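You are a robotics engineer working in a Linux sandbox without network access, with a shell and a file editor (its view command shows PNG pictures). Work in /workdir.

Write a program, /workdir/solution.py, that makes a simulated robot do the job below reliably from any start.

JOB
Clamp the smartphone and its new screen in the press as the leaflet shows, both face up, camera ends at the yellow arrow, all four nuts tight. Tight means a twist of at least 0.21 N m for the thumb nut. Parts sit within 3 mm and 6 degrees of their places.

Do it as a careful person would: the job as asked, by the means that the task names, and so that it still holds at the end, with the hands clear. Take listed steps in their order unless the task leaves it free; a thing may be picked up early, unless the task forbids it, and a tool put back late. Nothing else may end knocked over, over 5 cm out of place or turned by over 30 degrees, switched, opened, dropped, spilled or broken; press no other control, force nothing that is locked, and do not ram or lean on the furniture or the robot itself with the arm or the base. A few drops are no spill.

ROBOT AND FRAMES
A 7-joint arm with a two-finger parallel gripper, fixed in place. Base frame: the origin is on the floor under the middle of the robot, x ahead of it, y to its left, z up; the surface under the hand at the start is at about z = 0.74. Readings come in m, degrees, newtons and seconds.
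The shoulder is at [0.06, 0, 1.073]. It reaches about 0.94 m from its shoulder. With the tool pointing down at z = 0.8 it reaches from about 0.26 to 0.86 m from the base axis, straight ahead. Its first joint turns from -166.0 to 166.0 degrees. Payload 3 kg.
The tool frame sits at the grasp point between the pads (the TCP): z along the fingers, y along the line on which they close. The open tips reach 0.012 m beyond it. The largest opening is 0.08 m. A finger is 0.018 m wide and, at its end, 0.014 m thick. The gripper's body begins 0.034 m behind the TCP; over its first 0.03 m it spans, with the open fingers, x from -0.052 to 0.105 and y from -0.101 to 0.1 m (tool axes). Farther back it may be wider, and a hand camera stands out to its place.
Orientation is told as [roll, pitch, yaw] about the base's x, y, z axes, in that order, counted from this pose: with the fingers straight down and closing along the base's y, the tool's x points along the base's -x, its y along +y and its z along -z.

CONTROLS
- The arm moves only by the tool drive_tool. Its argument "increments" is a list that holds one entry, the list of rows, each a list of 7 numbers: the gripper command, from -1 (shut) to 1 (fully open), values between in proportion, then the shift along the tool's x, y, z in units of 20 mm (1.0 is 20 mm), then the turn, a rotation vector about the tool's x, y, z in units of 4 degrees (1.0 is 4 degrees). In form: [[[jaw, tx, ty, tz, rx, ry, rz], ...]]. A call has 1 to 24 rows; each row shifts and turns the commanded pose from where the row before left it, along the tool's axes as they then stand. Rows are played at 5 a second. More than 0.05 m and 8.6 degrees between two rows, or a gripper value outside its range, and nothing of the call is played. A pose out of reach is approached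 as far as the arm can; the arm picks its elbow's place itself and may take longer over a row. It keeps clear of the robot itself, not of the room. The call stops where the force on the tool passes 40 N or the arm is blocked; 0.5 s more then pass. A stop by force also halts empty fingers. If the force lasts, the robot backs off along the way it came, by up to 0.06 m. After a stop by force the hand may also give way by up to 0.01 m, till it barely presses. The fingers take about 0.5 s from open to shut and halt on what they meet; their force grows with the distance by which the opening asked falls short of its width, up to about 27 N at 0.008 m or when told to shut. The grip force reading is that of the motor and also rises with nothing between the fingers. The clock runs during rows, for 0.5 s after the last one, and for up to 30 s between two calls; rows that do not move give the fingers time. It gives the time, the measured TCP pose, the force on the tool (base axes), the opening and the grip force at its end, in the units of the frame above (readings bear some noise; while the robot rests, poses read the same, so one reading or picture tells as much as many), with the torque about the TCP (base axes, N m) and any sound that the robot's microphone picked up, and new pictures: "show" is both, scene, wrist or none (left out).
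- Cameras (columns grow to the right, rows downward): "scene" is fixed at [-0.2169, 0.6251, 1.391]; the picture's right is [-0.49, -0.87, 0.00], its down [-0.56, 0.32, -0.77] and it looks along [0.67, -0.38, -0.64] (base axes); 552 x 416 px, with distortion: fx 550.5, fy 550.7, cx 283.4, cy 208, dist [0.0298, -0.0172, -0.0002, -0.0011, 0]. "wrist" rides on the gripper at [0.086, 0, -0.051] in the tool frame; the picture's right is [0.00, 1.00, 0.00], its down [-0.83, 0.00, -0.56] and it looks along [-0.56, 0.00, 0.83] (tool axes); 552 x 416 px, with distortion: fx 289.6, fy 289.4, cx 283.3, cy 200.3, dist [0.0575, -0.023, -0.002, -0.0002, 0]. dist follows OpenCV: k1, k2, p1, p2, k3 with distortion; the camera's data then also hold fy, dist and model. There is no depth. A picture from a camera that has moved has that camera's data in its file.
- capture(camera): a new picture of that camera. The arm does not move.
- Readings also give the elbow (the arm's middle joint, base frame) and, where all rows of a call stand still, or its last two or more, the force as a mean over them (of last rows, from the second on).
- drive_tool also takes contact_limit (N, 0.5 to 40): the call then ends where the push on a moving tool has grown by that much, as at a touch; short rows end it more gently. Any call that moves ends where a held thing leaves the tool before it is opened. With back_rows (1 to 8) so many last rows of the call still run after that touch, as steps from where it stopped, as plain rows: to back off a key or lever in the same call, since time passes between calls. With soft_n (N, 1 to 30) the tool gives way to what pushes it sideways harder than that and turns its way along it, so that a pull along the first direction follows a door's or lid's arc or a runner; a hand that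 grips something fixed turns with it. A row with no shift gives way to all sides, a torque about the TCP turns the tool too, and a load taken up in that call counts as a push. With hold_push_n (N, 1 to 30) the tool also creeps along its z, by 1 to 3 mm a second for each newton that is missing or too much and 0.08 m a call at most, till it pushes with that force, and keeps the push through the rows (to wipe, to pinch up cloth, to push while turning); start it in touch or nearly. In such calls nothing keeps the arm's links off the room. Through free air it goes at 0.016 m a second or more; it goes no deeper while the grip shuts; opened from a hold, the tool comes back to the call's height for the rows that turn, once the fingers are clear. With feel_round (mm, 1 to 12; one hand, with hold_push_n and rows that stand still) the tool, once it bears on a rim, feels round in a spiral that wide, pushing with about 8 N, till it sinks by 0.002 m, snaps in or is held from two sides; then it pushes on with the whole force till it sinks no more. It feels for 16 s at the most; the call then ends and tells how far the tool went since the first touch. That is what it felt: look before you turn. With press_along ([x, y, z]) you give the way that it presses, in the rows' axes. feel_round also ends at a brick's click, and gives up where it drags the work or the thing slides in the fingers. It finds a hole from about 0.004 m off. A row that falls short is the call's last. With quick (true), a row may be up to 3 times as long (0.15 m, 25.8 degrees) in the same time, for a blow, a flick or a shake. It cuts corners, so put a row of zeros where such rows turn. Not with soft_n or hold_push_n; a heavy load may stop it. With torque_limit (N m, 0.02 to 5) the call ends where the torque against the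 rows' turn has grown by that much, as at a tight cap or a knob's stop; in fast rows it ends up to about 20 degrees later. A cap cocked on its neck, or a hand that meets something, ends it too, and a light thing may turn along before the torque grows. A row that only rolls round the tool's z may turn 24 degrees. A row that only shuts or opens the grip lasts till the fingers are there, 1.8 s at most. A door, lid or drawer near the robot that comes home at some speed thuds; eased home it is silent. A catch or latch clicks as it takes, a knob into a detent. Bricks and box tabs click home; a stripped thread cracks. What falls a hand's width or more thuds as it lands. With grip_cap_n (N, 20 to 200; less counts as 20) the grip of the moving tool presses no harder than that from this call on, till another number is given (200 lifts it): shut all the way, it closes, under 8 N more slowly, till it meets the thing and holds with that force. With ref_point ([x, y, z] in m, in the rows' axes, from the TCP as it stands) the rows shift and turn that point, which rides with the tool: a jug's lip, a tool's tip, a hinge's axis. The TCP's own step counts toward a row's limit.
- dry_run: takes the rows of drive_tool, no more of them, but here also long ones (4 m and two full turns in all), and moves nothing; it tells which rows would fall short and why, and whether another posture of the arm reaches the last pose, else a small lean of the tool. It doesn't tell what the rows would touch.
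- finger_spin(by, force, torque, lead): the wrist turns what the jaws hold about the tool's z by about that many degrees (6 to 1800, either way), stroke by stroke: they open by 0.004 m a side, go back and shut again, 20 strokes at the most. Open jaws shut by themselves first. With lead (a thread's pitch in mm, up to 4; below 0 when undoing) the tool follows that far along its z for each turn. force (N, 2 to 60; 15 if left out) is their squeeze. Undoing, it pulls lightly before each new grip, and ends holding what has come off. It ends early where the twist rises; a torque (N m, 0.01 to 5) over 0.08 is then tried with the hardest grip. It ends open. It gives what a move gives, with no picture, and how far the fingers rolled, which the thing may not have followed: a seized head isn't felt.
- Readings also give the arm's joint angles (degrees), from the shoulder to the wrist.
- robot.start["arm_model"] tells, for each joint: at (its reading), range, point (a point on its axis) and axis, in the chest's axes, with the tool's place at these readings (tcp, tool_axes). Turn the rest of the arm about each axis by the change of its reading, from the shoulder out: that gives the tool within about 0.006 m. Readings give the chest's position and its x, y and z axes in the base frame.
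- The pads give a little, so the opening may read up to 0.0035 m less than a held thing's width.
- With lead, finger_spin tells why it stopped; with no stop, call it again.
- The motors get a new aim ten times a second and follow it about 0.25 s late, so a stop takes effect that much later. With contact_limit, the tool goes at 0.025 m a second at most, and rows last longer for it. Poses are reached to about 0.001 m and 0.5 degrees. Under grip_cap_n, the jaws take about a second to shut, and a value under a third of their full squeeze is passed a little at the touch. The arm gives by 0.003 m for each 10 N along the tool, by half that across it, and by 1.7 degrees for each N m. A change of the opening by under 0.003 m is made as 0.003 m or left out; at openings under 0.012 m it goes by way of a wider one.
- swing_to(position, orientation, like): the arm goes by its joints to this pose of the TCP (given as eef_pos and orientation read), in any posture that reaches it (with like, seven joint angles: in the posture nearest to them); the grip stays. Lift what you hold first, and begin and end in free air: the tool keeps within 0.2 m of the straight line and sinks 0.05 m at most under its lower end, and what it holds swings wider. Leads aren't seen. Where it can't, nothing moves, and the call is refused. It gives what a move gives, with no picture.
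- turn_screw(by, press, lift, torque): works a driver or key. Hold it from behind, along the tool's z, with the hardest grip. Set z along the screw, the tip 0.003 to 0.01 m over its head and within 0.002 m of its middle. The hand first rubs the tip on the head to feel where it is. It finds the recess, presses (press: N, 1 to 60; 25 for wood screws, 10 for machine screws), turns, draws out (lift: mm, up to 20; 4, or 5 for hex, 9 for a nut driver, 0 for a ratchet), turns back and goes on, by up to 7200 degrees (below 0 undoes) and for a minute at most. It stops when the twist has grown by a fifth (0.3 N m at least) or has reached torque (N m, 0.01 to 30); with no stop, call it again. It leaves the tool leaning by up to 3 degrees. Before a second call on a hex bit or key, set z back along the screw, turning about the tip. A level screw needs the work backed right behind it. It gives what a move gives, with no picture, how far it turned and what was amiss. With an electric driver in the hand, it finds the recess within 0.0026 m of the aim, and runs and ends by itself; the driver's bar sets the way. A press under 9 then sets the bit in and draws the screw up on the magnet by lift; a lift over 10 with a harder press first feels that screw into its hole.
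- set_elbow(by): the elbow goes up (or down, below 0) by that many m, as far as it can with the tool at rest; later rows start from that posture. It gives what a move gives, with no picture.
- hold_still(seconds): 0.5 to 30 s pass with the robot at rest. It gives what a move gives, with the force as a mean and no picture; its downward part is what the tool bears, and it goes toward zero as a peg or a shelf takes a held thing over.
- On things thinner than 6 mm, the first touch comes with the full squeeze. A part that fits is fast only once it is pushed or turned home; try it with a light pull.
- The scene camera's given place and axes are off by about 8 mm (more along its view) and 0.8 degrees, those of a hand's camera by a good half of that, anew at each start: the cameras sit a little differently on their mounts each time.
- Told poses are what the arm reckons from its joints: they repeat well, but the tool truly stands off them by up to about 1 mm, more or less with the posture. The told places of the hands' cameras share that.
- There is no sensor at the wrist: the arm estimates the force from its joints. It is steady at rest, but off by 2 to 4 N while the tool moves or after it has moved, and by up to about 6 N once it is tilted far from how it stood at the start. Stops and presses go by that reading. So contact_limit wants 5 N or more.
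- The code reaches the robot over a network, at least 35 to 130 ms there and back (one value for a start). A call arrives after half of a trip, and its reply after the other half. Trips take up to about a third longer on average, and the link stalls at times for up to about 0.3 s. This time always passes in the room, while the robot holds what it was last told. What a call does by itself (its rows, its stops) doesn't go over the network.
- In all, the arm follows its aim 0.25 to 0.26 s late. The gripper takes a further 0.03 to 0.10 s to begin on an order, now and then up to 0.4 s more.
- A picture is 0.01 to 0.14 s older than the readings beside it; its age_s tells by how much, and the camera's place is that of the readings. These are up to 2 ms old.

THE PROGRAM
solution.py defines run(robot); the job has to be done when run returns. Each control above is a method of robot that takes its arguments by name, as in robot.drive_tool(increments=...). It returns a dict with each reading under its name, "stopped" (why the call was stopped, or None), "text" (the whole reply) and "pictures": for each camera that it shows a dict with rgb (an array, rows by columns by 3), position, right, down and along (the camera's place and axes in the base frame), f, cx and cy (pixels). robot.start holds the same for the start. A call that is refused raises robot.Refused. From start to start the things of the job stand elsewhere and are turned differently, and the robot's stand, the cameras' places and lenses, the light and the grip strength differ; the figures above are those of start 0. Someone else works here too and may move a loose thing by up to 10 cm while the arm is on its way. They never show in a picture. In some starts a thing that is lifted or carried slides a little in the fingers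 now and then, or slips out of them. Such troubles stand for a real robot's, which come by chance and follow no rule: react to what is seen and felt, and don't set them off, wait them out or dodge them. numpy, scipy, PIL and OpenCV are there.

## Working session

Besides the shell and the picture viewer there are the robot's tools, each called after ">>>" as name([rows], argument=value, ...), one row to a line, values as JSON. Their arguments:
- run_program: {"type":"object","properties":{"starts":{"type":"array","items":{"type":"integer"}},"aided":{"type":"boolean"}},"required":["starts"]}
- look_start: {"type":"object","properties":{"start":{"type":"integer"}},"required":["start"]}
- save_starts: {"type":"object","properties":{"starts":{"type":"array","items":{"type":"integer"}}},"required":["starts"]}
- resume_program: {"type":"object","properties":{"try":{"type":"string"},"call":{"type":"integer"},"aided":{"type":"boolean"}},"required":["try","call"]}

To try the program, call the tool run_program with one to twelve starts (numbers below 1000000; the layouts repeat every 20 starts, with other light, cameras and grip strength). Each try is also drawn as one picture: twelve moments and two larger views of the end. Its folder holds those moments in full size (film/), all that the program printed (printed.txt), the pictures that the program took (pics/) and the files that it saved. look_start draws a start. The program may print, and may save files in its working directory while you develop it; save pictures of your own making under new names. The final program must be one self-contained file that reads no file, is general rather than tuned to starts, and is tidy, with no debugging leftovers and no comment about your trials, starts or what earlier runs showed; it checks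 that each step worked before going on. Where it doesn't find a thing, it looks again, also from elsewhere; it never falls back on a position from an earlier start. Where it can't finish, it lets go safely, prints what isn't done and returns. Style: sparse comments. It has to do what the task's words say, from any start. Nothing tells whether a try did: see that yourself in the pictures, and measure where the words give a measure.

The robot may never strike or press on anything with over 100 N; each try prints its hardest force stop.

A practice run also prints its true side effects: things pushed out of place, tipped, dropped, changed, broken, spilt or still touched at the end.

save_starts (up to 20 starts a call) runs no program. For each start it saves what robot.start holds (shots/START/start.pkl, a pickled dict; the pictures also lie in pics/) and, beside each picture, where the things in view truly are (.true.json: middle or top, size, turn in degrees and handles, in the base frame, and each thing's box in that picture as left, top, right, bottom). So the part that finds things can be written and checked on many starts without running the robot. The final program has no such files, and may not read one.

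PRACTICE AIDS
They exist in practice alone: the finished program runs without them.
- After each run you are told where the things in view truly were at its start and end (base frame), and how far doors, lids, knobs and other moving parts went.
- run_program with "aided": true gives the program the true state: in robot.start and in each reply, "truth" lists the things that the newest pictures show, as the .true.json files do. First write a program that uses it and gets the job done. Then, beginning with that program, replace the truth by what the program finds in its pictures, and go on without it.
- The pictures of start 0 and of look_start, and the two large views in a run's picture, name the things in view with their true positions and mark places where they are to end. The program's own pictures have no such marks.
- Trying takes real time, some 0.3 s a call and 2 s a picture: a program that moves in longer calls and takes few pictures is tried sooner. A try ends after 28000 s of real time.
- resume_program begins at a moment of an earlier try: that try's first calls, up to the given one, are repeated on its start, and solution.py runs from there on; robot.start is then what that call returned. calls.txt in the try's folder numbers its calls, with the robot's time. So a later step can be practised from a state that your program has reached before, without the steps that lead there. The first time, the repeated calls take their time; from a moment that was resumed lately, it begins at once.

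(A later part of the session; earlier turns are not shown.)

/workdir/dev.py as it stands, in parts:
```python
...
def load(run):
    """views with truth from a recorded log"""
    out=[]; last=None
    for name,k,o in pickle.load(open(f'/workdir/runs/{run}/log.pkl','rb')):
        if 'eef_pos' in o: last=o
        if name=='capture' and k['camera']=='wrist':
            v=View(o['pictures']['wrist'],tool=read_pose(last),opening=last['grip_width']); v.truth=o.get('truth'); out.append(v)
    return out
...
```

```bash
cd /workdir && cat src/c_vision.py
```

```text
# ---------------------------------------------------------------- seeing

class View:
    """One picture with its camera; mount is the correction of the told camera pose, in camera axes."""

    def __init__(self, picture, mount=np.eye(4), tool=None, opening=0.08):
        u, _, vt = np.linalg.svd(np.array([picture["right"], picture["down"], picture["along"]], float).T)
        self.told = pose(picture["position"], rot=u @ vt)
        self.focal = np.array([picture["f"], picture.get("fy", picture["f"])])
        self.centre = np.array([picture["cx"], picture["cy"]])
        self.dist = np.array(picture.get("dist", np.zeros(5)), float)
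        self.rgb = cv2.GaussianBlur(np.asarray(picture["rgb"], np.float32), (0, 0), 0.5)
        self.size = np.array(self.rgb.shape[1::-1])
        self.tool, self.opening = tool, opening
        self.blockers = [] if tool is None else [(tool, box) for box in finger_boxes(opening)]
        self.remount(mount)

    def remount(self, mount):
        self.camera = self.told @ mount
        self.eye = self.camera[:3, 3]

    def project(self, points):
        q = (points - self.eye) @ self.camera[:3, :3]
        depth = np.maximum(q[..., 2], 1e-3)
        x, y = np.clip(q[..., 0] / depth, -1.5, 1.5), np.clip(q[..., 1] / depth, -1.2, 1.2)
        k1, k2, p1, p2, k3 = self.dist
        r = x * x + y * y
        g = 1 + r * (k1 + r * (k2 + r * k3))
        return np.stack([x * g + 2 * p1 * x * y + p2 * (r + 2 * x * x),
                         y * g + p1 * (r + 2 * y * y) + 2 * p2 * x * y], -1) * self.focal + self.centre

    def on_level(self, pixel, z):
        K = np.array([[self.focal[0], 0, self.centre[0]], [0, self.focal[1], self.centre[1]], [0, 0, 1]])
        xy = cv2.undistortPoints(np.array(pixel, float).reshape(1, 1, 2), K, self.dist).ravel()
        ray = self.camera[:3, :3] @ np.r_[xy, 1]
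        return self.eye + ray * (z - self.eye[2]) / ray[2]

    def sample(self, pixels, image=None):
        image = self.rgb if image is None else image
        grid = pixels.reshape(-1, pixels.shape[-2], 2).astype(np.float32)
        values = cv2.remap(image, grid, None, cv2.INTER_LINEAR, borderMode=cv2.BORDER_REPLICATE)
        return values.reshape(pixels.shape[:-1] + image.shape[2:])

    def shows(self, points, blockers=(), margin=3):
        """Which points lie in the picture with nothing in front of them."""
        pixels = self.project(points)
        seen = ((pixels > margin) & (pixels < self.size - 1 - margin)).all(-1)
        for T, box in [*self.blockers, *blockers]:
            start = (self.eye - T[:3, 3]) @ T[:3, :3]
            ray = (points - self.eye) @ T[:3, :3] + 1e-12
            a, b = (box[0] - start) / ray, (box[1] - start) / ray
            enter, leave = np.minimum(a, b).max(-1), np.maximum(a, b).min(-1)
            seen &= ~((enter < leave) & (enter < 0.995) & (leave > 0))
        return seen


def finger_boxes(opening):
    half = opening / 2 / MM
    boxes = []
    for y0, y1, z0, z1, x in ((-1, 15, -10, 13.5, 10.5), (4, 22, -22, -6, 12), (8, 30, -45, -18, 13)):
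        for side in (1, -1):
            ys = sorted([side * (half + y0), side * (half + y1)])
            boxes.append(np.array([[-x, ys[0], z0], [x, ys[1], z1]]) * MM)
    return boxes


def solids(shape, T, grow=0.0):
    return [(T, box + [[-grow], [grow]]) for box in shape.boxes]


class EdgeMatch:
    """The visible edge points of a shape in one view, and the picture's edges across each of them."""

    def __init__(self, view, shape, T, reach, blockers=()):
        e = shape.edges
        points = apply(T, e[:, :3])
        towards = view.eye - points
        facing = (e[:, 9:12] @ T[:3, :3].T * towards).sum(1) / norm(towards)
        self.index = np.flatnonzero((facing > 0.12) & view.shows(points, [*solids(shape, T, -0.3 * MM), *blockers]))
        self.view, e, points = view, e[self.index], points[self.index]
        self.local, self.pixels = e[:, :3], view.project(points)
        along = view.project(points + e[:, 3:6] @ T[:3, :3].T * MM) - self.pixels
        along /= norm(along)[:, None]
        out = view.project(points + e[:, 6:9] @ T[:3, :3].T * MM) - self.pixels
        self.normal = along[:, ::-1] * [1, -1]
        self.normal *= np.sign((self.normal * out).sum(1))[:, None]
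        self.found, self.strength = np.zeros((len(e), 1)), np.zeros((len(e), 1))
        if not len(e):
            return
        s = np.arange(-reach - 1, reach + 1.01, 0.5)
        line = self.pixels[:, None] + self.normal[:, None] * s[:, None]
        profile = sum(view.sample(line + t * along[:, None]) for t in (-1, 0, 1)) / 3
        drop = (profile[:, :-2] - profile[:, 2:]) / (profile[:, 1:-1].mean(-1, keepdims=True) + 50)
        g = np.where(e[:, 12:13] == 0, norm(drop) / np.sqrt(3), np.maximum(drop.mean(-1) * e[:, 12:13], 0))
        before, here, after = g[:, :-2], g[:, 1:-1], g[:, 2:]
        peak = (here > before) & (here >= after)
        # A sharpened picture rings beside each strong edge.
        peak &= here > 0.3 * cv2.dilate(g, np.ones((1, 11)))[:, 1:-1]
        self.found = s[2:-2] + 0.25 * (before - after) / np.minimum(before - 2 * here + after, -1e-6) * peak
        self.strength = peak * np.clip((here - 0.012) / 0.05, 0, 1)

    def moved(self, points):
        return ((self.view.project(points) - self.pixels) * self.normal).sum(-1)

    def nearest(self, points, width):
        """For each point, how far off the likeliest edge lies (pixels), and its weight."""
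        gaps = self.found - self.moved(points)[:, None]
        weights = self.strength * np.exp(-0.5 * (gaps / width) ** 2)
        rows, best = np.arange(len(gaps)), weights.argmax(1)
        return gaps[rows, best], weights[rows, best]

    def slopes(self, T):
        base = self.moved(apply(T, self.local))
        return np.stack([self.moved(apply(nudged(T, d * 1e-5), self.local)) - base for d in np.eye(6)], 1) / 1e-5


class Fit:
    """The pose that lays a shape's edges on those of some views, starting from guess (known to within spread)."""

    def __init__(self, shape, guess, views, spread, blockers=(), reach=6):
        self.shape, self.views = shape, views
        T, prior = guess, np.diag(spread ** -2.0)
        for width in (w for w in (8, 6, 4, 2.8, 2, 1.4, 1, 0.7) if w <= 0.7 * reach):
            matches = [EdgeMatch(v, shape, T, max(3, 1.6 * width), blockers) for v in views]
            slopes = np.vstack([m.slopes(T) for m in matches])
            noise = max(0.8, width)
            for _ in range(3):
                gaps, weights = np.hstack([m.nearest(apply(T, m.local), width) for m in matches])
                self.information = slopes.T * weights @ slopes / noise ** 2
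                pull = slopes.T @ (weights * gaps) / noise ** 2 - prior @ offset(T, guess)
                T = nudged(T, np.linalg.solve(self.information + prior, pull))
        self.pose, self.count = T, len(weights)
        self.spread = np.sqrt(np.diag(np.linalg.inv(self.information + prior)))
        supports, self.shown = [], 0.0
        for m in matches:
            top = shape.edges[m.index, 13] > 0
            self.shown = max(self.shown, top.sum() / shape.edges[:, 13].sum())
            if top.sum() > 8:
                weights, sides = m.nearest(apply(T, m.local), 1.0)[1][top], shape.edges[m.index[top], 14].astype(int)
                # Short sides count nearly as much as long ones, so a shape that has slid along itself scores low.
                supports.append(np.average(weights, weights=np.bincount(sides)[sides] ** -0.7))
        self.support = min(supports, default=0.0)
        self.paint = max(paint_match(shape, T, v, blockers) for v in views)
        self.relative = inv(views[0].camera) @ T

    @property
    def good(self):
        return self.support > 0.55 and self.paint > 0.6

    def __repr__(self):
        return f"<{np.round(self.pose[:3, 3] * 1e3, 1)} yaw {yaw_of(self.pose):.1f} tilt {tilt_of(self.pose):.1f} sup {self.support:.2f} shown {self.shown:.2f} paint {self.paint:.2f}>"  # DEV


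def paint_match(shape, T, view, blockers=()):
    shares = []
    for paint, patch in shape.patches.items():
        points = apply(T, patch)
        points = points[view.shows(points, blockers)]
        if len(points) >= 4:
            shares.append(painted(paint, view.sample(view.project(points))).mean())
    return min(shares, default=0.0)


def plan_view(view, frame, half, cell, blockers=()):
    """The picture laid onto the xy plane of frame, and which of its cells are in sight."""
    xs, ys = (np.arange(-round(h / cell), round(h / cell) + 1) * cell for h in half)
    points = apply(frame, np.stack([*np.meshgrid(xs, ys), np.zeros((len(ys), len(xs)))], -1))
    pixel = norm(frame[:3, 3] - view.eye) / view.focal[0]
    image = cv2.GaussianBlur(view.rgb, (0, 0), 0.45 * cell / pixel) if cell > 1.3 * pixel else view.rgb
    coarse = view.shows(points[::3, ::3], blockers, 1).astype(np.uint8)
    seen = np.repeat(np.repeat(coarse, 3, 0), 3, 1)[:len(ys), :len(xs)] > 0
    return view.sample(view.project(points), image), seen


def search(shape, view, level, half, blockers=(), most=4, cell=None):
    """Likely poses of a shape whose top lies in the xy plane of level, within half of its origin."""
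    cell = cell or max(1.0 * MM, shape.radius / 40)
    r = int(shape.radius / cell) + 2
    image, seen = plan_view(view, level, np.add(half, r * cell), cell, blockers)
    image = cv2.GaussianBlur(image, (0, 0), 0.7)
    gx, gy = (cv2.Sobel(image, -1, *d) / (8 * (image.mean(-1, keepdims=True) + 50)) for d in ((1, 0), (0, 1)))
    field = np.dstack([(gx * gx - gy * gy).mean(-1), (2 * gx * gy).mean(-1)])
    field *= (seen / ((gx * gx + gy * gy).mean(-1) + 0.025 ** 2))[..., None]
    edges = shape.edges[(shape.edges[:, 13] > 0) & (np.abs(shape.edges[:, 2] - shape.height) < 2 * MM)]
    turns = np.arange(0, max(shape.period, 1), 5 if shape.radius < 0.05 else 4)
    scores = []
    for turn in turns:
        at = np.round(apply(pose(yaw=turn), edges[:, :3])[:, :2] / cell).astype(int) + r
        angle = 2 * (np.arctan2(edges[:, 7], edges[:, 6]) + np.radians(turn))
        template = np.zeros((2 * r + 1, 2 * r + 1, 2), np.float32)
        np.add.at(template, (at[:, 1], at[:, 0]), np.c_[np.cos(angle), np.sin(angle)] / len(edges))
        scores.append(cv2.matchTemplate(field.astype(np.float32), template, cv2.TM_CCORR))
    best, which = np.max(scores, 0), np.argmax(scores, 0)
    rows, cols = np.nonzero((best > 0.3) & (best == cv2.dilate(best, np.ones((7, 7)))))
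    found = []
    for k in np.argsort(-best[rows, cols])[:60]:
        xy = (np.array([cols[k], rows[k]]) - (np.array(best.shape[::-1]) - 1) / 2) * cell
        for flip in (0, 180) if shape.period == 360 else (0,):
            T = level @ pose([*xy, -shape.height], turns[which[rows[k], cols[k]]] + flip)
            if paint_match(shape, T, view, blockers) > 0.5:
                found.append(T)
        if len(found) >= most:
            break
    return found


def distinct(fits, apart):
    kept = []
    for fit in sorted(fits, key=lambda f: -f.support * np.sqrt(f.shown)):
        if fit.good and all(norm(middle(fit.shape, fit.pose) - middle(k.shape, k.pose)) > apart for k in kept):
            kept.append(fit)
    return kept


def middle(shape, T):
    return apply(T, [*(shape.outline.min(0) + shape.outline.max(0)) / 2, shape.height / 2])


def calibrate(fits, press):
    """The camera's true seat on the hand and the press's pose, from sightings of the press."""
    sightings = []
    for fit in fits:
        view = fit.views[0]
        cover = np.linalg.inv(fit.information + np.eye(6)) + np.diag(sigmas(0.3, 0.3, 0.05, 0.05) ** 2)
        sightings.append((view.told, fit.relative, np.linalg.inv(np.linalg.cholesky(cover))))

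    def unpack(x):
        return nudged(np.eye(4), x[:6]), pose(x[6:9], np.degrees(x[9]))

    def errors(x):
        mount, T = unpack(x)
        return np.concatenate([white @ offset(told @ mount @ relative, T) for told, relative, white in sightings]
                              + [x[:6] / sigmas(3, 5, 0.5, 0.5)])

    start = np.r_[np.zeros(6), press[:3, 3], np.radians(yaw_of(press))]
    return unpack(least_squares(errors, start, x_scale=1e-3, loss="soft_l1", f_scale=2).x)
```

```bash
cd /workdir && cat src/d_terrain.py src/e_arm.py; cat dev.py rec.py x_survey.py t2.py t5.py
```

```text
# ---------------------------------------------------------------- what stands where

def lattice(xs, ys, zs):
    return np.stack(np.meshgrid(xs, ys, zs, indexing="ij"), -1).reshape(-1, 3).astype(float)


def hand_points():
    """Points on the hand's body, camera and wrist, in the tool frame."""
    across = np.linspace(-101, 101, 22)
    turn = np.linspace(0, 2 * np.pi, 24, endpoint=False)
    parts = [lattice([-19, -10, 0, 10, 19], across, [-34]), lattice([-22, 22], across, [-46]),
             lattice([-25, 25], across, [-60, -75]), lattice([-32, 32], across, [-92]),
             lattice([-10, 0, 10], [-101, 101], [-46, -60, -75, -92]),
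             lattice([-52, -42, -32], np.linspace(-20, 20, 5), [-44]),
             lattice([-52], np.linspace(-20, 20, 5), [-56, -68, -80, -92]),
             lattice([88], [-25, 0, 25], [-120, -150]), lattice([65], [-40, 40], [-120, -150])]
    parts += [lattice([x], np.linspace(-17, 17, 5), [z])
              for x, z in ((98, -42), (86, -50), (74, -58), (104, -52), (109, -63), (62, -72), (50, -80), (38, -88))]
    parts += [np.c_[r * np.cos(turn), r * np.sin(turn), 0 * turn + z] for r, z in ((46, -108), (48, -150), (52, -205))]
    return np.vstack(parts) * MM


def finger_points(opening):
    xs = np.linspace(-9, 9, 5)
    one = np.vstack([lattice(xs, np.linspace(0, 14, 5), [12]), lattice(xs, [14.5], [4, -4]), lattice([-9, 9], [0, 7], [4, -6]),
                     lattice(xs, [17], [-12]), lattice(xs, [21], [-22]), lattice(xs, [25], [-32])]) * MM
    one[:, 1] += opening / 2
    return np.vstack([one, one * [1, -1, 1]])


HAND = hand_points()


def disc(radius):
    return cv2.getStructuringElement(cv2.MORPH_ELLIPSE, (2 * radius + 1,) * 2)


class Terrain:
    """Heights over the bench on a 1 mm grid, in the press's axes."""

    HALF = np.array([660, 400])
    TALL = 1.0
    BOARD_LEAN = np.tan(np.radians(30))
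    WALL_GAP = 21 * MM

    def __init__(self, press, views, parts):
        self.frame = shifted(press, -UP * PLATE)
        self.level = self.frame[2, 3]
        blockers = solids(PRESS, press, 2 * MM) + [b for p in parts for b in solids(p.shape, p.pose, 3 * MM)]
        votes = dict.fromkeys(("wood", "blue", "gold", "seen"), 0)
        for view in views:
            image, seen = plan_view(view, self.frame, self.HALF * MM, 2 * MM, blockers)
            seen = cv2.erode(seen.astype(np.uint8), disc(1)) > 0
            for paint in votes:
                votes[paint] = votes[paint] + (seen if paint == "seen" else seen & painted(paint, image)) * 1

        def fine(mask, speck=1):
            mask = cv2.morphologyEx(mask.astype(np.uint8), cv2.MORPH_OPEN, disc(speck))
            return np.repeat(np.repeat(mask, 2, 0), 2, 1)[:-1, :-1] > 0

        bench = votes["wood"] + votes["blue"] > 0.3 * votes["seen"]
        foreign = fine(~bench & (votes["seen"] > 0), 3)
        mat = fine(votes["blue"] > 0.5 * votes["seen"])
        X, Y = np.meshgrid(*(np.arange(-h, h + 1) * MM for h in self.HALF))

        # The bench ends at a wall on one side and at boards that lean away behind the press.
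        rows = foreign[np.abs(Y[:, 0] + 0.08) < 0.16] & (X[0] > 0.2)
        edge = np.median(np.where(rows.any(1), X[0, rows.argmax(1)], X.max()))
        behind = foreign & (Y > 0.105)
        foot = np.where(behind.any(0), Y[behind.argmax(0), 0], Y.max()).astype(np.float32)
        foot[X[0] > edge - 0.01] = Y.max()
        foot = cv2.erode(median_filter(foot, 31)[None], np.ones((1, 25)))[0]
        front = self.front_edge(views)
        self.top = (X < edge) & (Y < foot) & (Y > front)

        clutter = foreign & self.top & (Y > front + 0.015) & (X < edge - 0.015)
        rims = cv2.dilate((fine(votes["gold"] > 0.5 * votes["seen"], 6) & self.top).astype(np.uint8), disc(6)) > 0
        depth = cv2.distanceTransform((clutter & ~rims).astype(np.uint8), cv2.DIST_L2, 3)
        self.mat = np.zeros(X.shape, np.uint8)
        for outline in cv2.findContours(cv2.morphologyEx((mat & self.top).astype(np.uint8), cv2.MORPH_CLOSE, disc(8)),
                                        cv2.RETR_EXTERNAL, cv2.CHAIN_APPROX_SIMPLE)[0]:
            if cv2.contourArea(outline) > 3000:
                cv2.fillConvexPoly(self.mat, cv2.convexHull(outline), 1)
        self.fixed = np.select([X > edge + self.WALL_GAP, Y > foot, depth > 20, rims, clutter, self.mat > 0],
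                               [self.TALL, np.minimum((Y - foot) / self.BOARD_LEAN, 0.3), 0.25, 0.035, 0.015, 4 * MM]
                               ).astype(np.float32)
        self.stamp(self.fixed, PRESS, press)
        for part in parts:
            if part.pose[2, 3] > self.level + 8 * MM and tilt_of(part.pose) < 5:
                self.stamp(self.fixed, part.shape, shifted(part.pose, -UP * part.shape.height), -2 * MM)
        self.update(parts)

    def front_edge(self, views):
        """Where the bench ends towards the robot: the strongest long edge on that side."""
        total = 0
        for view in views[:3]:
            image, seen = plan_view(view, self.frame, (0.3, 0.36), 2 * MM)
            step = norm(np.diff(image, axis=0)) * seen[1:] * seen[:-1]
            total = total + np.percentile(step, 35, axis=1)
        return (np.argmax(total[:70]) + 0.5) * 2 * MM - 0.36

    def cells(self, points):
        at = np.round(apply(inv(self.frame), points)[..., :2] / MM).astype(int) + self.HALF
        return np.clip(at[..., 1], 0, 2 * self.HALF[1]), np.clip(at[..., 0], 0, 2 * self.HALF[0])

    def stamp(self, heights, shape, T, grow=0.0):
        prisms = [(rect(*(b[:, 0] + [-grow, grow]), *(b[:, 1] + [-grow, grow])), b[:, 2]) for b in shape.boxes]
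        if len(shape.outline) > 8:
            prisms = [(shape.outline * (1 + grow / np.abs(shape.outline).max(0)), (0, shape.height))]
        for outline, zs in prisms:
            corners = apply(T, np.vstack([np.c_[outline, np.full(len(outline), z)] for z in zs]))
            mask = np.zeros(heights.shape, np.uint8)
            cv2.fillConvexPoly(mask, cv2.convexHull(np.stack(self.cells(corners)[::-1], -1).astype(np.int32)), 1)
            np.maximum(heights, corners[:, 2].max() - self.level, out=heights, where=mask > 0)

    def update(self, parts):
        self.heights = self.fixed.copy()
        for part in parts:
            self.stamp(self.heights, part.shape, part.pose)
        self.grown = {0: self.heights}

    def under(self, points, margin=0):
        """The height of the highest thing within margin mm of each point, in the base frame."""
        if margin not in self.grown:
            self.grown[margin] = cv2.dilate(self.heights, disc(margin))
        return self.grown[margin][self.cells(points)] + self.level

    def clearance(self, poses, points, margin):
        """How far the given points of each pose stay over everything."""
        world = points @ np.swapaxes(poses[..., :3, :3], -1, -2) + poses[..., None, :3, 3]
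        return (world[..., 2] - self.under(world, margin)).min(-1)


# ---------------------------------------------------------------- moving

class Arm:
    """Moves the tool between absolute poses and keeps track of the commanded one."""

    def __init__(self, robot):
        self.robot = robot
        self.mount = np.eye(4)
        self.note(robot.start)
        self.aim = self.pose.copy()
        self.jaw = 1.0
        self.shoulder = np.array(robot.start["chest position"]) + robot.start["arm_model"]["point"][0]
        self.told_mount = inv(self.pose) @ View(robot.start["pictures"]["wrist"]).told

    def note(self, reply):
        self.reply = reply
        self.pose = read_pose(reply)
        self.opening = reply["grip_width"]
        self.force = np.array(reply["wrist_force"])
        self.stopped = reply["stopped"]

    def bearing(self, point):
        return np.degrees(np.arctan2(point[1] - self.shoulder[1], point[0] - self.shoulder[0]))

    def twist(self, T):
        """The wrist's turn from the middle of its range, were the tool at T."""
        return wrap(tool_yaw(T) - self.bearing(T[:3, 3]) - 45)

    def play(self, poses, **options):
        """Sends poses as rows; returns False if a call was stopped."""
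        for k in range(0, len(poses), 24):
            rows = []
            for T in poses[k:k + 24]:
                step = offset(inv(self.aim) @ T, np.eye(4))
                rows.append([self.jaw, *(step[:3] / 0.02).tolist(), *(np.degrees(step[3:]) / 4).tolist()])
                self.aim = T
            self.note(self.robot.drive_tool(increments=[rows], **options))
            error = offset(self.pose, self.aim)
            if self.stopped or norm(error[:3]) > 0.006 or norm(error[3:]) > 0.06:
                self.aim = self.pose.copy()
                return False
        return True

    def path(self, start, goal, step=0.04, turn=7.5):
        """Rows that ease from start to goal, turning the wrist the way its range allows."""
        swing = wrap(tool_yaw(goal) - tool_yaw(start))
        if abs(swing) > 20:
            swing = self.twist(goal) - self.twist(start) + wrap(self.bearing(goal[:3, 3]) - self.bearing(start[:3, 3]))
        move = offset(pose(rot=spin(-UP * np.radians(swing))) @ goal, start)
        move[:3] = goal[:3, 3] - start[:3, 3]
        n = int(np.ceil(max(norm(move[:3]) / step, np.hypot(swing, np.degrees(norm(move[3:]))) / turn, 1e-6)))
        speeds = np.ones(1) if n == 1 else np.r_[0.5, np.ones(n - 1), 0.5]
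        return [pose(start[:3, 3] + t * move[:3], rot=spin(UP * np.radians(swing) * t) @ spin(t * move[3:]) @ start[:3, :3])
                for t in np.cumsum(speeds) / speeds.sum()]

    def go(self, *goals, step=0.04, **options):
        poses = [self.aim]
        for goal in goals:
            poses += self.path(poses[-1], goal, step)
        return self.play(poses[1:], **options)

    def settle(self, goal, within=0.25 * MM, degrees=0.25):
        """Works off what the joints' friction leaves of the way to a nearby goal."""
        for _ in range(6):
            error = offset(goal, self.pose)
            if norm(error[:2]) < within and abs(error[2]) < 2 * within and np.degrees(norm(error[3:])) < degrees:
                break
            if not self.play([nudged(self.aim, 0.8 * error)]):
                break

    def open_to(self, width, rows=2, **options):
        self.jaw = float(np.clip(width / 0.04 - 1, -1, 1))
        return self.play([self.aim] * rows, **options)

    def look(self):
        picture = self.robot.capture(camera="wrist")["pictures"]["wrist"]
        return View(picture, self.mount, self.pose, self.opening)

    def viewpoint(self, target, yaw, slant, distance):
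        """The tool pose from which the camera sees target from that far, slant degrees off the vertical."""
        along = self.told_mount[:3, 2]
        T = tool_pose((0, 0, 0), yaw, np.degrees(np.arctan2(-along[0], along[2])) - slant)
        camera = T @ self.told_mount
        return shifted(T, target - distance * camera[:3, 2] - camera[:3, 3])

import sys,os,glob,pickle,json
_src=''.join(open(f).read() for f in sorted(glob.glob('/workdir/src/[a-y]_*.py')))
exec(compile(_src,'SRC','exec'))
from mont import mont
np.set_printoptions(precision=3,suppress=True,linewidth=170)
def load(run):
    """views with truth from a recorded log"""
    out=[]; last=None
    for name,k,o in pickle.load(open(f'/workdir/runs/{run}/log.pkl','rb')):
        if 'eef_pos' in o: last=o
        if name=='capture' and k['camera']=='wrist':
            v=View(o['pictures']['wrist'],tool=read_pose(last),opening=last['grip_width']); v.truth=o.get('truth'); out.append(v)
    return out
def bgr(v,s=1):
    im=np.clip(v.rgb[...,::-1],0,255).astype(np.uint8)
    return cv2.resize(im,None,fx=s,fy=s,interpolation=cv2.INTER_CUBIC) if s!=1 else im.copy()

import pickle as _pk
class Rec:
    def __init__(s, robot):
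        s.r=robot; s.start=robot.start; s.Refused=robot.Refused; s.log=[('start',{},robot.start)]
    def __getattr__(s,name):
        f=getattr(s.r,name)
        def call(**k):
            o=f(**k); s.log.append((name,k,o)); return o
        return call
    def save(s): _pk.dump(s.log,open('log.pkl','wb'))
def run(robot):
    robot=Rec(robot); a=Arm(robot)
    v=View(robot.start['pictures']['scene']); aim=v.on_level(v.centre,.74)
    T={t['name']:t for t in robot.start['truth']}
    r=np.array(T['red silicone pad']['centre']); g=np.array(T['green foam pad']['centre'])
    yaw=np.degrees(np.arctan2(*(g-r)[1::-1])); F=pose((r+g)/2*[1,1,0]+[0,0,.74],yaw)@pose([0,-.075,0])
    a.go(a.viewpoint(aim,a.bearing(aim),0,.5)); a.look()
    for x in (-.3,.17):
        a.go(a.viewpoint(apply(F,[x,-.05,0]),yaw+90,0,.36)); a.look()
    for dy,sl,d in ((0,5,.32),(0,45,.2),(-70,30,.2),(90,10,.22),(90,45,.24)):
        a.go(a.viewpoint(apply(F,[0,0,.02]),yaw+90+dy,sl,d)); a.look()
        print(np.round(offset(a.pose,a.aim)*1000,1),a.stopped)
    robot.save()
from dev import *
import time
NAME={'end fence':'fence','red silicone pad':'red pad','open smartphone':'phone','new screen':'screen','green foam pad':'green pad','pressure block':'block','clamp bar':'bar','washer':'washer','thumb nut':'nut'}
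TOP={'fence':20,'red pad':15,'phone':18,'screen':13,'green pad':15,'block':19,'bar':10,'washer':13,'nut':16}
def calib(V):
    c=V[0].on_level(V[0].centre,.756)
    F=distinct([Fit(PRESS,T,[V[0]],sigmas(5,6,.5,3)) for T in search(PRESS,V[0],pose(c),(.3,.3))],.05)
    press=F[0].pose; fits=[]; mount=np.eye(4)
    for v in [V[0]]+V[3:]:
        v.remount(mount); f=Fit(PRESS,press,[v],sigmas(4,5,.6,1),reach=9); f.relative=inv(v.camera)@f.pose
        if f.good: fits.append(f); mount,press=calibrate(fits,press)
        else: print('  bad',f)
    for v in V: v.remount(mount)
    return mount,press,fits
if __name__=='__main__':
  for s in (22,24,27,29,32,35):
    V=load(f'006_start{s}'); t=time.time()
    mount,press,fits=calib(V)
    print(s,offset(mount,np.eye(4))*1e3,press[:3,3],round(yaw_of(press),2),[round(float(f.support),2) for f in fits],np.array([norm(offset(f.views[0].camera@f.relative,press)[:3])*1e3 for f in fits]),round(time.time()-t,1))
    truth={}
    for v in V:
        for x in v.truth: truth[tuple(x['centre'])]=x
    t=time.time(); out=[]
    for k,sh in SHAPES.items():
        fs=[]
        for v in V[1:3]:
            lv=press@pose([*apply(inv(press),v.eye)[:2],TOP[k]*MM-PLATE])
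            fs+=[Fit(sh,T,[v],sigmas(4,3,3,4),reach=4) for T in search(sh,v,lv,(.3,.25),most=8)]
        for f in distinct(fs,.015):
            m=middle(sh,f.pose); c=min((x for x in truth.values() if NAME[x['name']]==k),key=lambda x:norm(m-x['centre']))
            e=(m-c['centre'])*1e3
            out.append(f"{k[:3]} {norm(e[:2]):.0f}/{e[2]:.0f} s{f.support:.2f}"+(f" y{wrap(yaw_of(f.pose)-c['yaw']):.0f}" if sh.period==360 else '')+(f" @{np.round(apply(inv(press),m)[:2],2)}" if norm(e)>6 else ''))
    print('   ',len(out),round(time.time()-t,1),' | '.join(out))
from t2 import *
class Part:
    def __init__(s,k,T): s.kind=k; s.shape=SHAPES[k]; s.pose=T
N={'fence':2,'bar':2,'washer':4,'nut':4}
ims=[]
for s in (22,27,29,32,35,24):
    V=load(f'006_start{s}'); mount,press,fits=calib(V); parts=[]; out=[]
    for k,sh in SHAPES.items():
        fs=[]
        for v in V[1:3]:
            lv=press@pose([*apply(inv(press),v.eye)[:2],TOP[k]*MM-PLATE])
            fs+=[Fit(sh,T,[v],sigmas(4,3,3,4),reach=4) for T in search(sh,v,lv,(.3,.25),most=8)]
        fs=distinct(fs,.015); parts+=[Part(k,f.pose) for f in fs[:N.get(k,1)]]
        out.append(k[:3]+' '+' '.join(f'{f.support:.2f}' for f in fs[:N.get(k,1)+2]))
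    t=time.time(); T=Terrain(press,V,parts); print(s,round(time.time()-t,1),' | '.join(out))
    print('   wall',(T.fixed[300]>.9).argmax()-660,'foot',[(T.fixed[500:,660+x]>.02).argmax()+100-11.5 for x in (-230,0,100)])
    im=cv2.applyColorMap(np.clip(np.sqrt(T.heights/.25)*255,0,255).astype(np.uint8),cv2.COLORMAP_TURBO); im[~T.top&(T.heights==0)]=90
    ims.append(cv2.resize(im[::-1][100:750,:1150],None,fx=.5,fy=.5,interpolation=cv2.INTER_AREA))
mont(ims,'v/a.png',3)
```

View /workdir/start0/pics/000_scene.png

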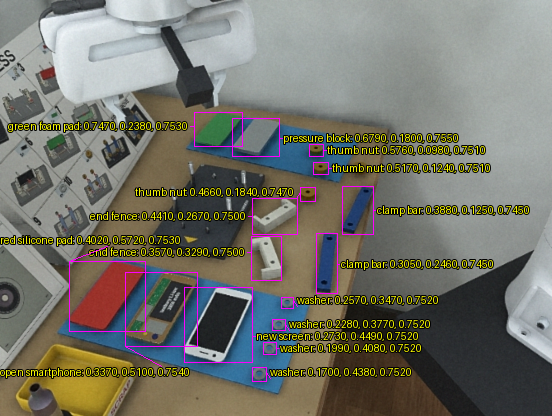

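```bash
cd /workdir && ls runs v shots/0 shots/0/pics; ls runs/006_start22 runs/006_start22/pics; cat mont.py crop.py; python3 - <<'E'
import json
t=json.load(open('/workdir/shots/0/pics/000_scene.true.json')) if False else None
import glob
f=glob.glob('/workdir/shots/0/pics/*scene*.true.json')[0]
t=json.load(open(f))
print(type(t))
for x in (t if isinstance(t,list) else t.get('things',t)): print(x)
E
```

```text
runs:
002_start1
003_start0
004_start0
005_start0
006_start22
006_start24
006_start27
006_start29
006_start32
006_start35
007_start27

shots/0:
pics
start.pkl

shots/0/pics:
000_scene.json
000_scene.png
000_scene.true.json
000_wrist.json
000_wrist.png
000_wrist.true.json

v:
a.png
b.png
runs/006_start22:
calls.txt
film
film.png
log.pkl
pics
printed.txt
solution.py

runs/006_start22/pics:
000_scene.json
000_scene.png
000_wrist.json
000_wrist.png
002_wrist.json
002_wrist.png
005_wrist.json
005_wrist.png
007_wrist.json
007_wrist.png
010_wrist.json
010_wrist.png
012_wrist.json
012_wrist.png
014_wrist.json
014_wrist.png
017_wrist.json
017_wrist.png
019_wrist.json
019_wrist.png
import sys, cv2, numpy as np
def mont(files, out, cols, scale=1.0, label=True):
    ims=[]
    for f in files:
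        im=cv2.imread(f) if isinstance(f,str) else f
        if scale!=1: im=cv2.resize(im,None,fx=scale,fy=scale,interpolation=cv2.INTER_CUBIC if scale>1 else cv2.INTER_AREA)
        if label and isinstance(f,str): cv2.putText(im,f[-34:],(3,12),0,0.4,(0,255,255),1)
        ims.append(im)
    h=max(i.shape[0] for i in ims); w=max(i.shape[1] for i in ims)
    ims=[cv2.copyMakeBorder(i,0,h-i.shape[0],0,w-i.shape[1],cv2.BORDER_CONSTANT) for i in ims]
    while len(ims)%cols: ims.append(np.zeros_like(ims[0]))
    cv2.imwrite(out,np.vstack([np.hstack(ims[i:i+cols]) for i in range(0,len(ims),cols)]))
if __name__=='__main__':
    mont(sys.argv[4:],sys.argv[1],int(sys.argv[2]),float(sys.argv[3]))
import cv2,numpy as np
from mont import mont
def crop(f,x,y,w,h,s): 
    im=cv2.imread(f)[y:y+h,x:x+w]; return cv2.resize(im,None,fx=s,fy=s,interpolation=cv2.INTER_CUBIC)
<class 'dict'>
{'name': 'end fence', 'centre': [0.357, 0.329, 0.75], 'size': [0.031, 0.076, 0.02], 'yaw': -104.0, 'tilt': 0, 'foot_top_z': [0.74, 0.76], 'box': [251, 236, 281, 280]}
{'name': 'end fence', 'centre': [0.441, 0.267, 0.75], 'size': [0.031, 0.076, 0.02], 'yaw': -166.0, 'tilt': 0, 'foot_top_z': [0.74, 0.76], 'box': [252, 198, 297, 234]}
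{'name': 'red silicone pad', 'centre': [0.402, 0.572, 0.753], 'size': [0.124, 0.059, 0.004], 'yaw': -46.0, 'tilt': 0, 'foot_top_z': [0.751, 0.755], 'box': [69, 261, 145, 331]}
{'name': 'open smartphone', 'centre': [0.337, 0.51, 0.754], 'size': [0.124, 0.059, 0.007], 'yaw': -46.0, 'tilt': 0, 'foot_top_z': [0.751, 0.758], 'box': [125, 272, 197, 346]}
{'name': 'new screen', 'centre': [0.273, 0.449, 0.752], 'size': [0.124, 0.059, 0.002], 'yaw': -46.0, 'tilt': 0, 'foot_top_z': [0.751, 0.753], 'box': [184, 287, 252, 362]}
{'name': 'green foam pad', 'centre': [0.747, 0.238, 0.753], 'size': [0.124, 0.059, 0.004], 'yaw': -50.0, 'tilt': 0, 'foot_top_z': [0.751, 0.755], 'box': [194, 112, 242, 146]}
{'name': 'pressure block', 'centre': [0.679, 0.18, 0.755], 'size': [0.124, 0.059, 0.008], 'yaw': -50.0, 'tilt': 0, 'foot_top_z': [0.751, 0.759], 'box': [232, 118, 279, 156]}
{'name': 'clamp bar', 'centre': [0.388, 0.125, 0.745], 'size': [0.022, 0.124, 0.01], 'yaw': 38.0, 'tilt': 0, 'foot_top_z': [0.74, 0.75], 'box': [342, 186, 373, 234]}
{'name': 'clamp bar', 'centre': [0.305, 0.246, 0.745], 'size': [0.022, 0.124, 0.01], 'yaw': 52.0, 'tilt': 0, 'foot_top_z': [0.74, 0.75], 'box': [316, 233, 337, 293]}
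{'name': 'washer', 'centre': [0.17, 0.438, 0.752], 'size': [0.018, 0.017, 0.002], 'yaw': -46.0, 'tilt': 0, 'foot_top_z': [0.751, 0.753], 'box': [252, 367, 266, 381]}
{'name': 'washer', 'centre': [0.199, 0.408, 0.752], 'size': [0.018, 0.017, 0.002], 'yaw': -46.0, 'tilt': 0, 'foot_top_z': [0.751, 0.753], 'box': [263, 342, 276, 354]}
{'name': 'washer', 'centre': [0.228, 0.377, 0.752], 'size': [0.018, 0.017, 0.002], 'yaw': -46.0, 'tilt': 0, 'foot_top_z': [0.751, 0.753], 'box': [272, 319, 285, 330]}
{'name': 'washer', 'centre': [0.257, 0.347, 0.752], 'size': [0.018, 0.017, 0.002], 'yaw': -46.0, 'tilt': 0, 'foot_top_z': [0.751, 0.753], 'box': [281, 297, 293, 308]}
{'name': 'thumb nut', 'centre': [0.466, 0.184, 0.747], 'size': [0.028, 0.028, 0.014], 'yaw': 141.0, 'tilt': 0, 'foot_top_z': [0.74, 0.754], 'box': [300, 187, 315, 201]}
{'name': 'thumb nut', 'centre': [0.576, 0.098, 0.751], 'size': [0.028, 0.028, 0.014], 'yaw': 144.0, 'tilt': 0, 'foot_top_z': [0.744, 0.758], 'box': [309, 144, 323, 156]}
{'name': 'thumb nut', 'centre': [0.517, 0.124, 0.751], 'size': [0.028, 0.028, 0.014], 'yaw': 127.0, 'tilt': 0, 'foot_top_z': [0.744, 0.758], 'box': [313, 162, 328, 174]}
```

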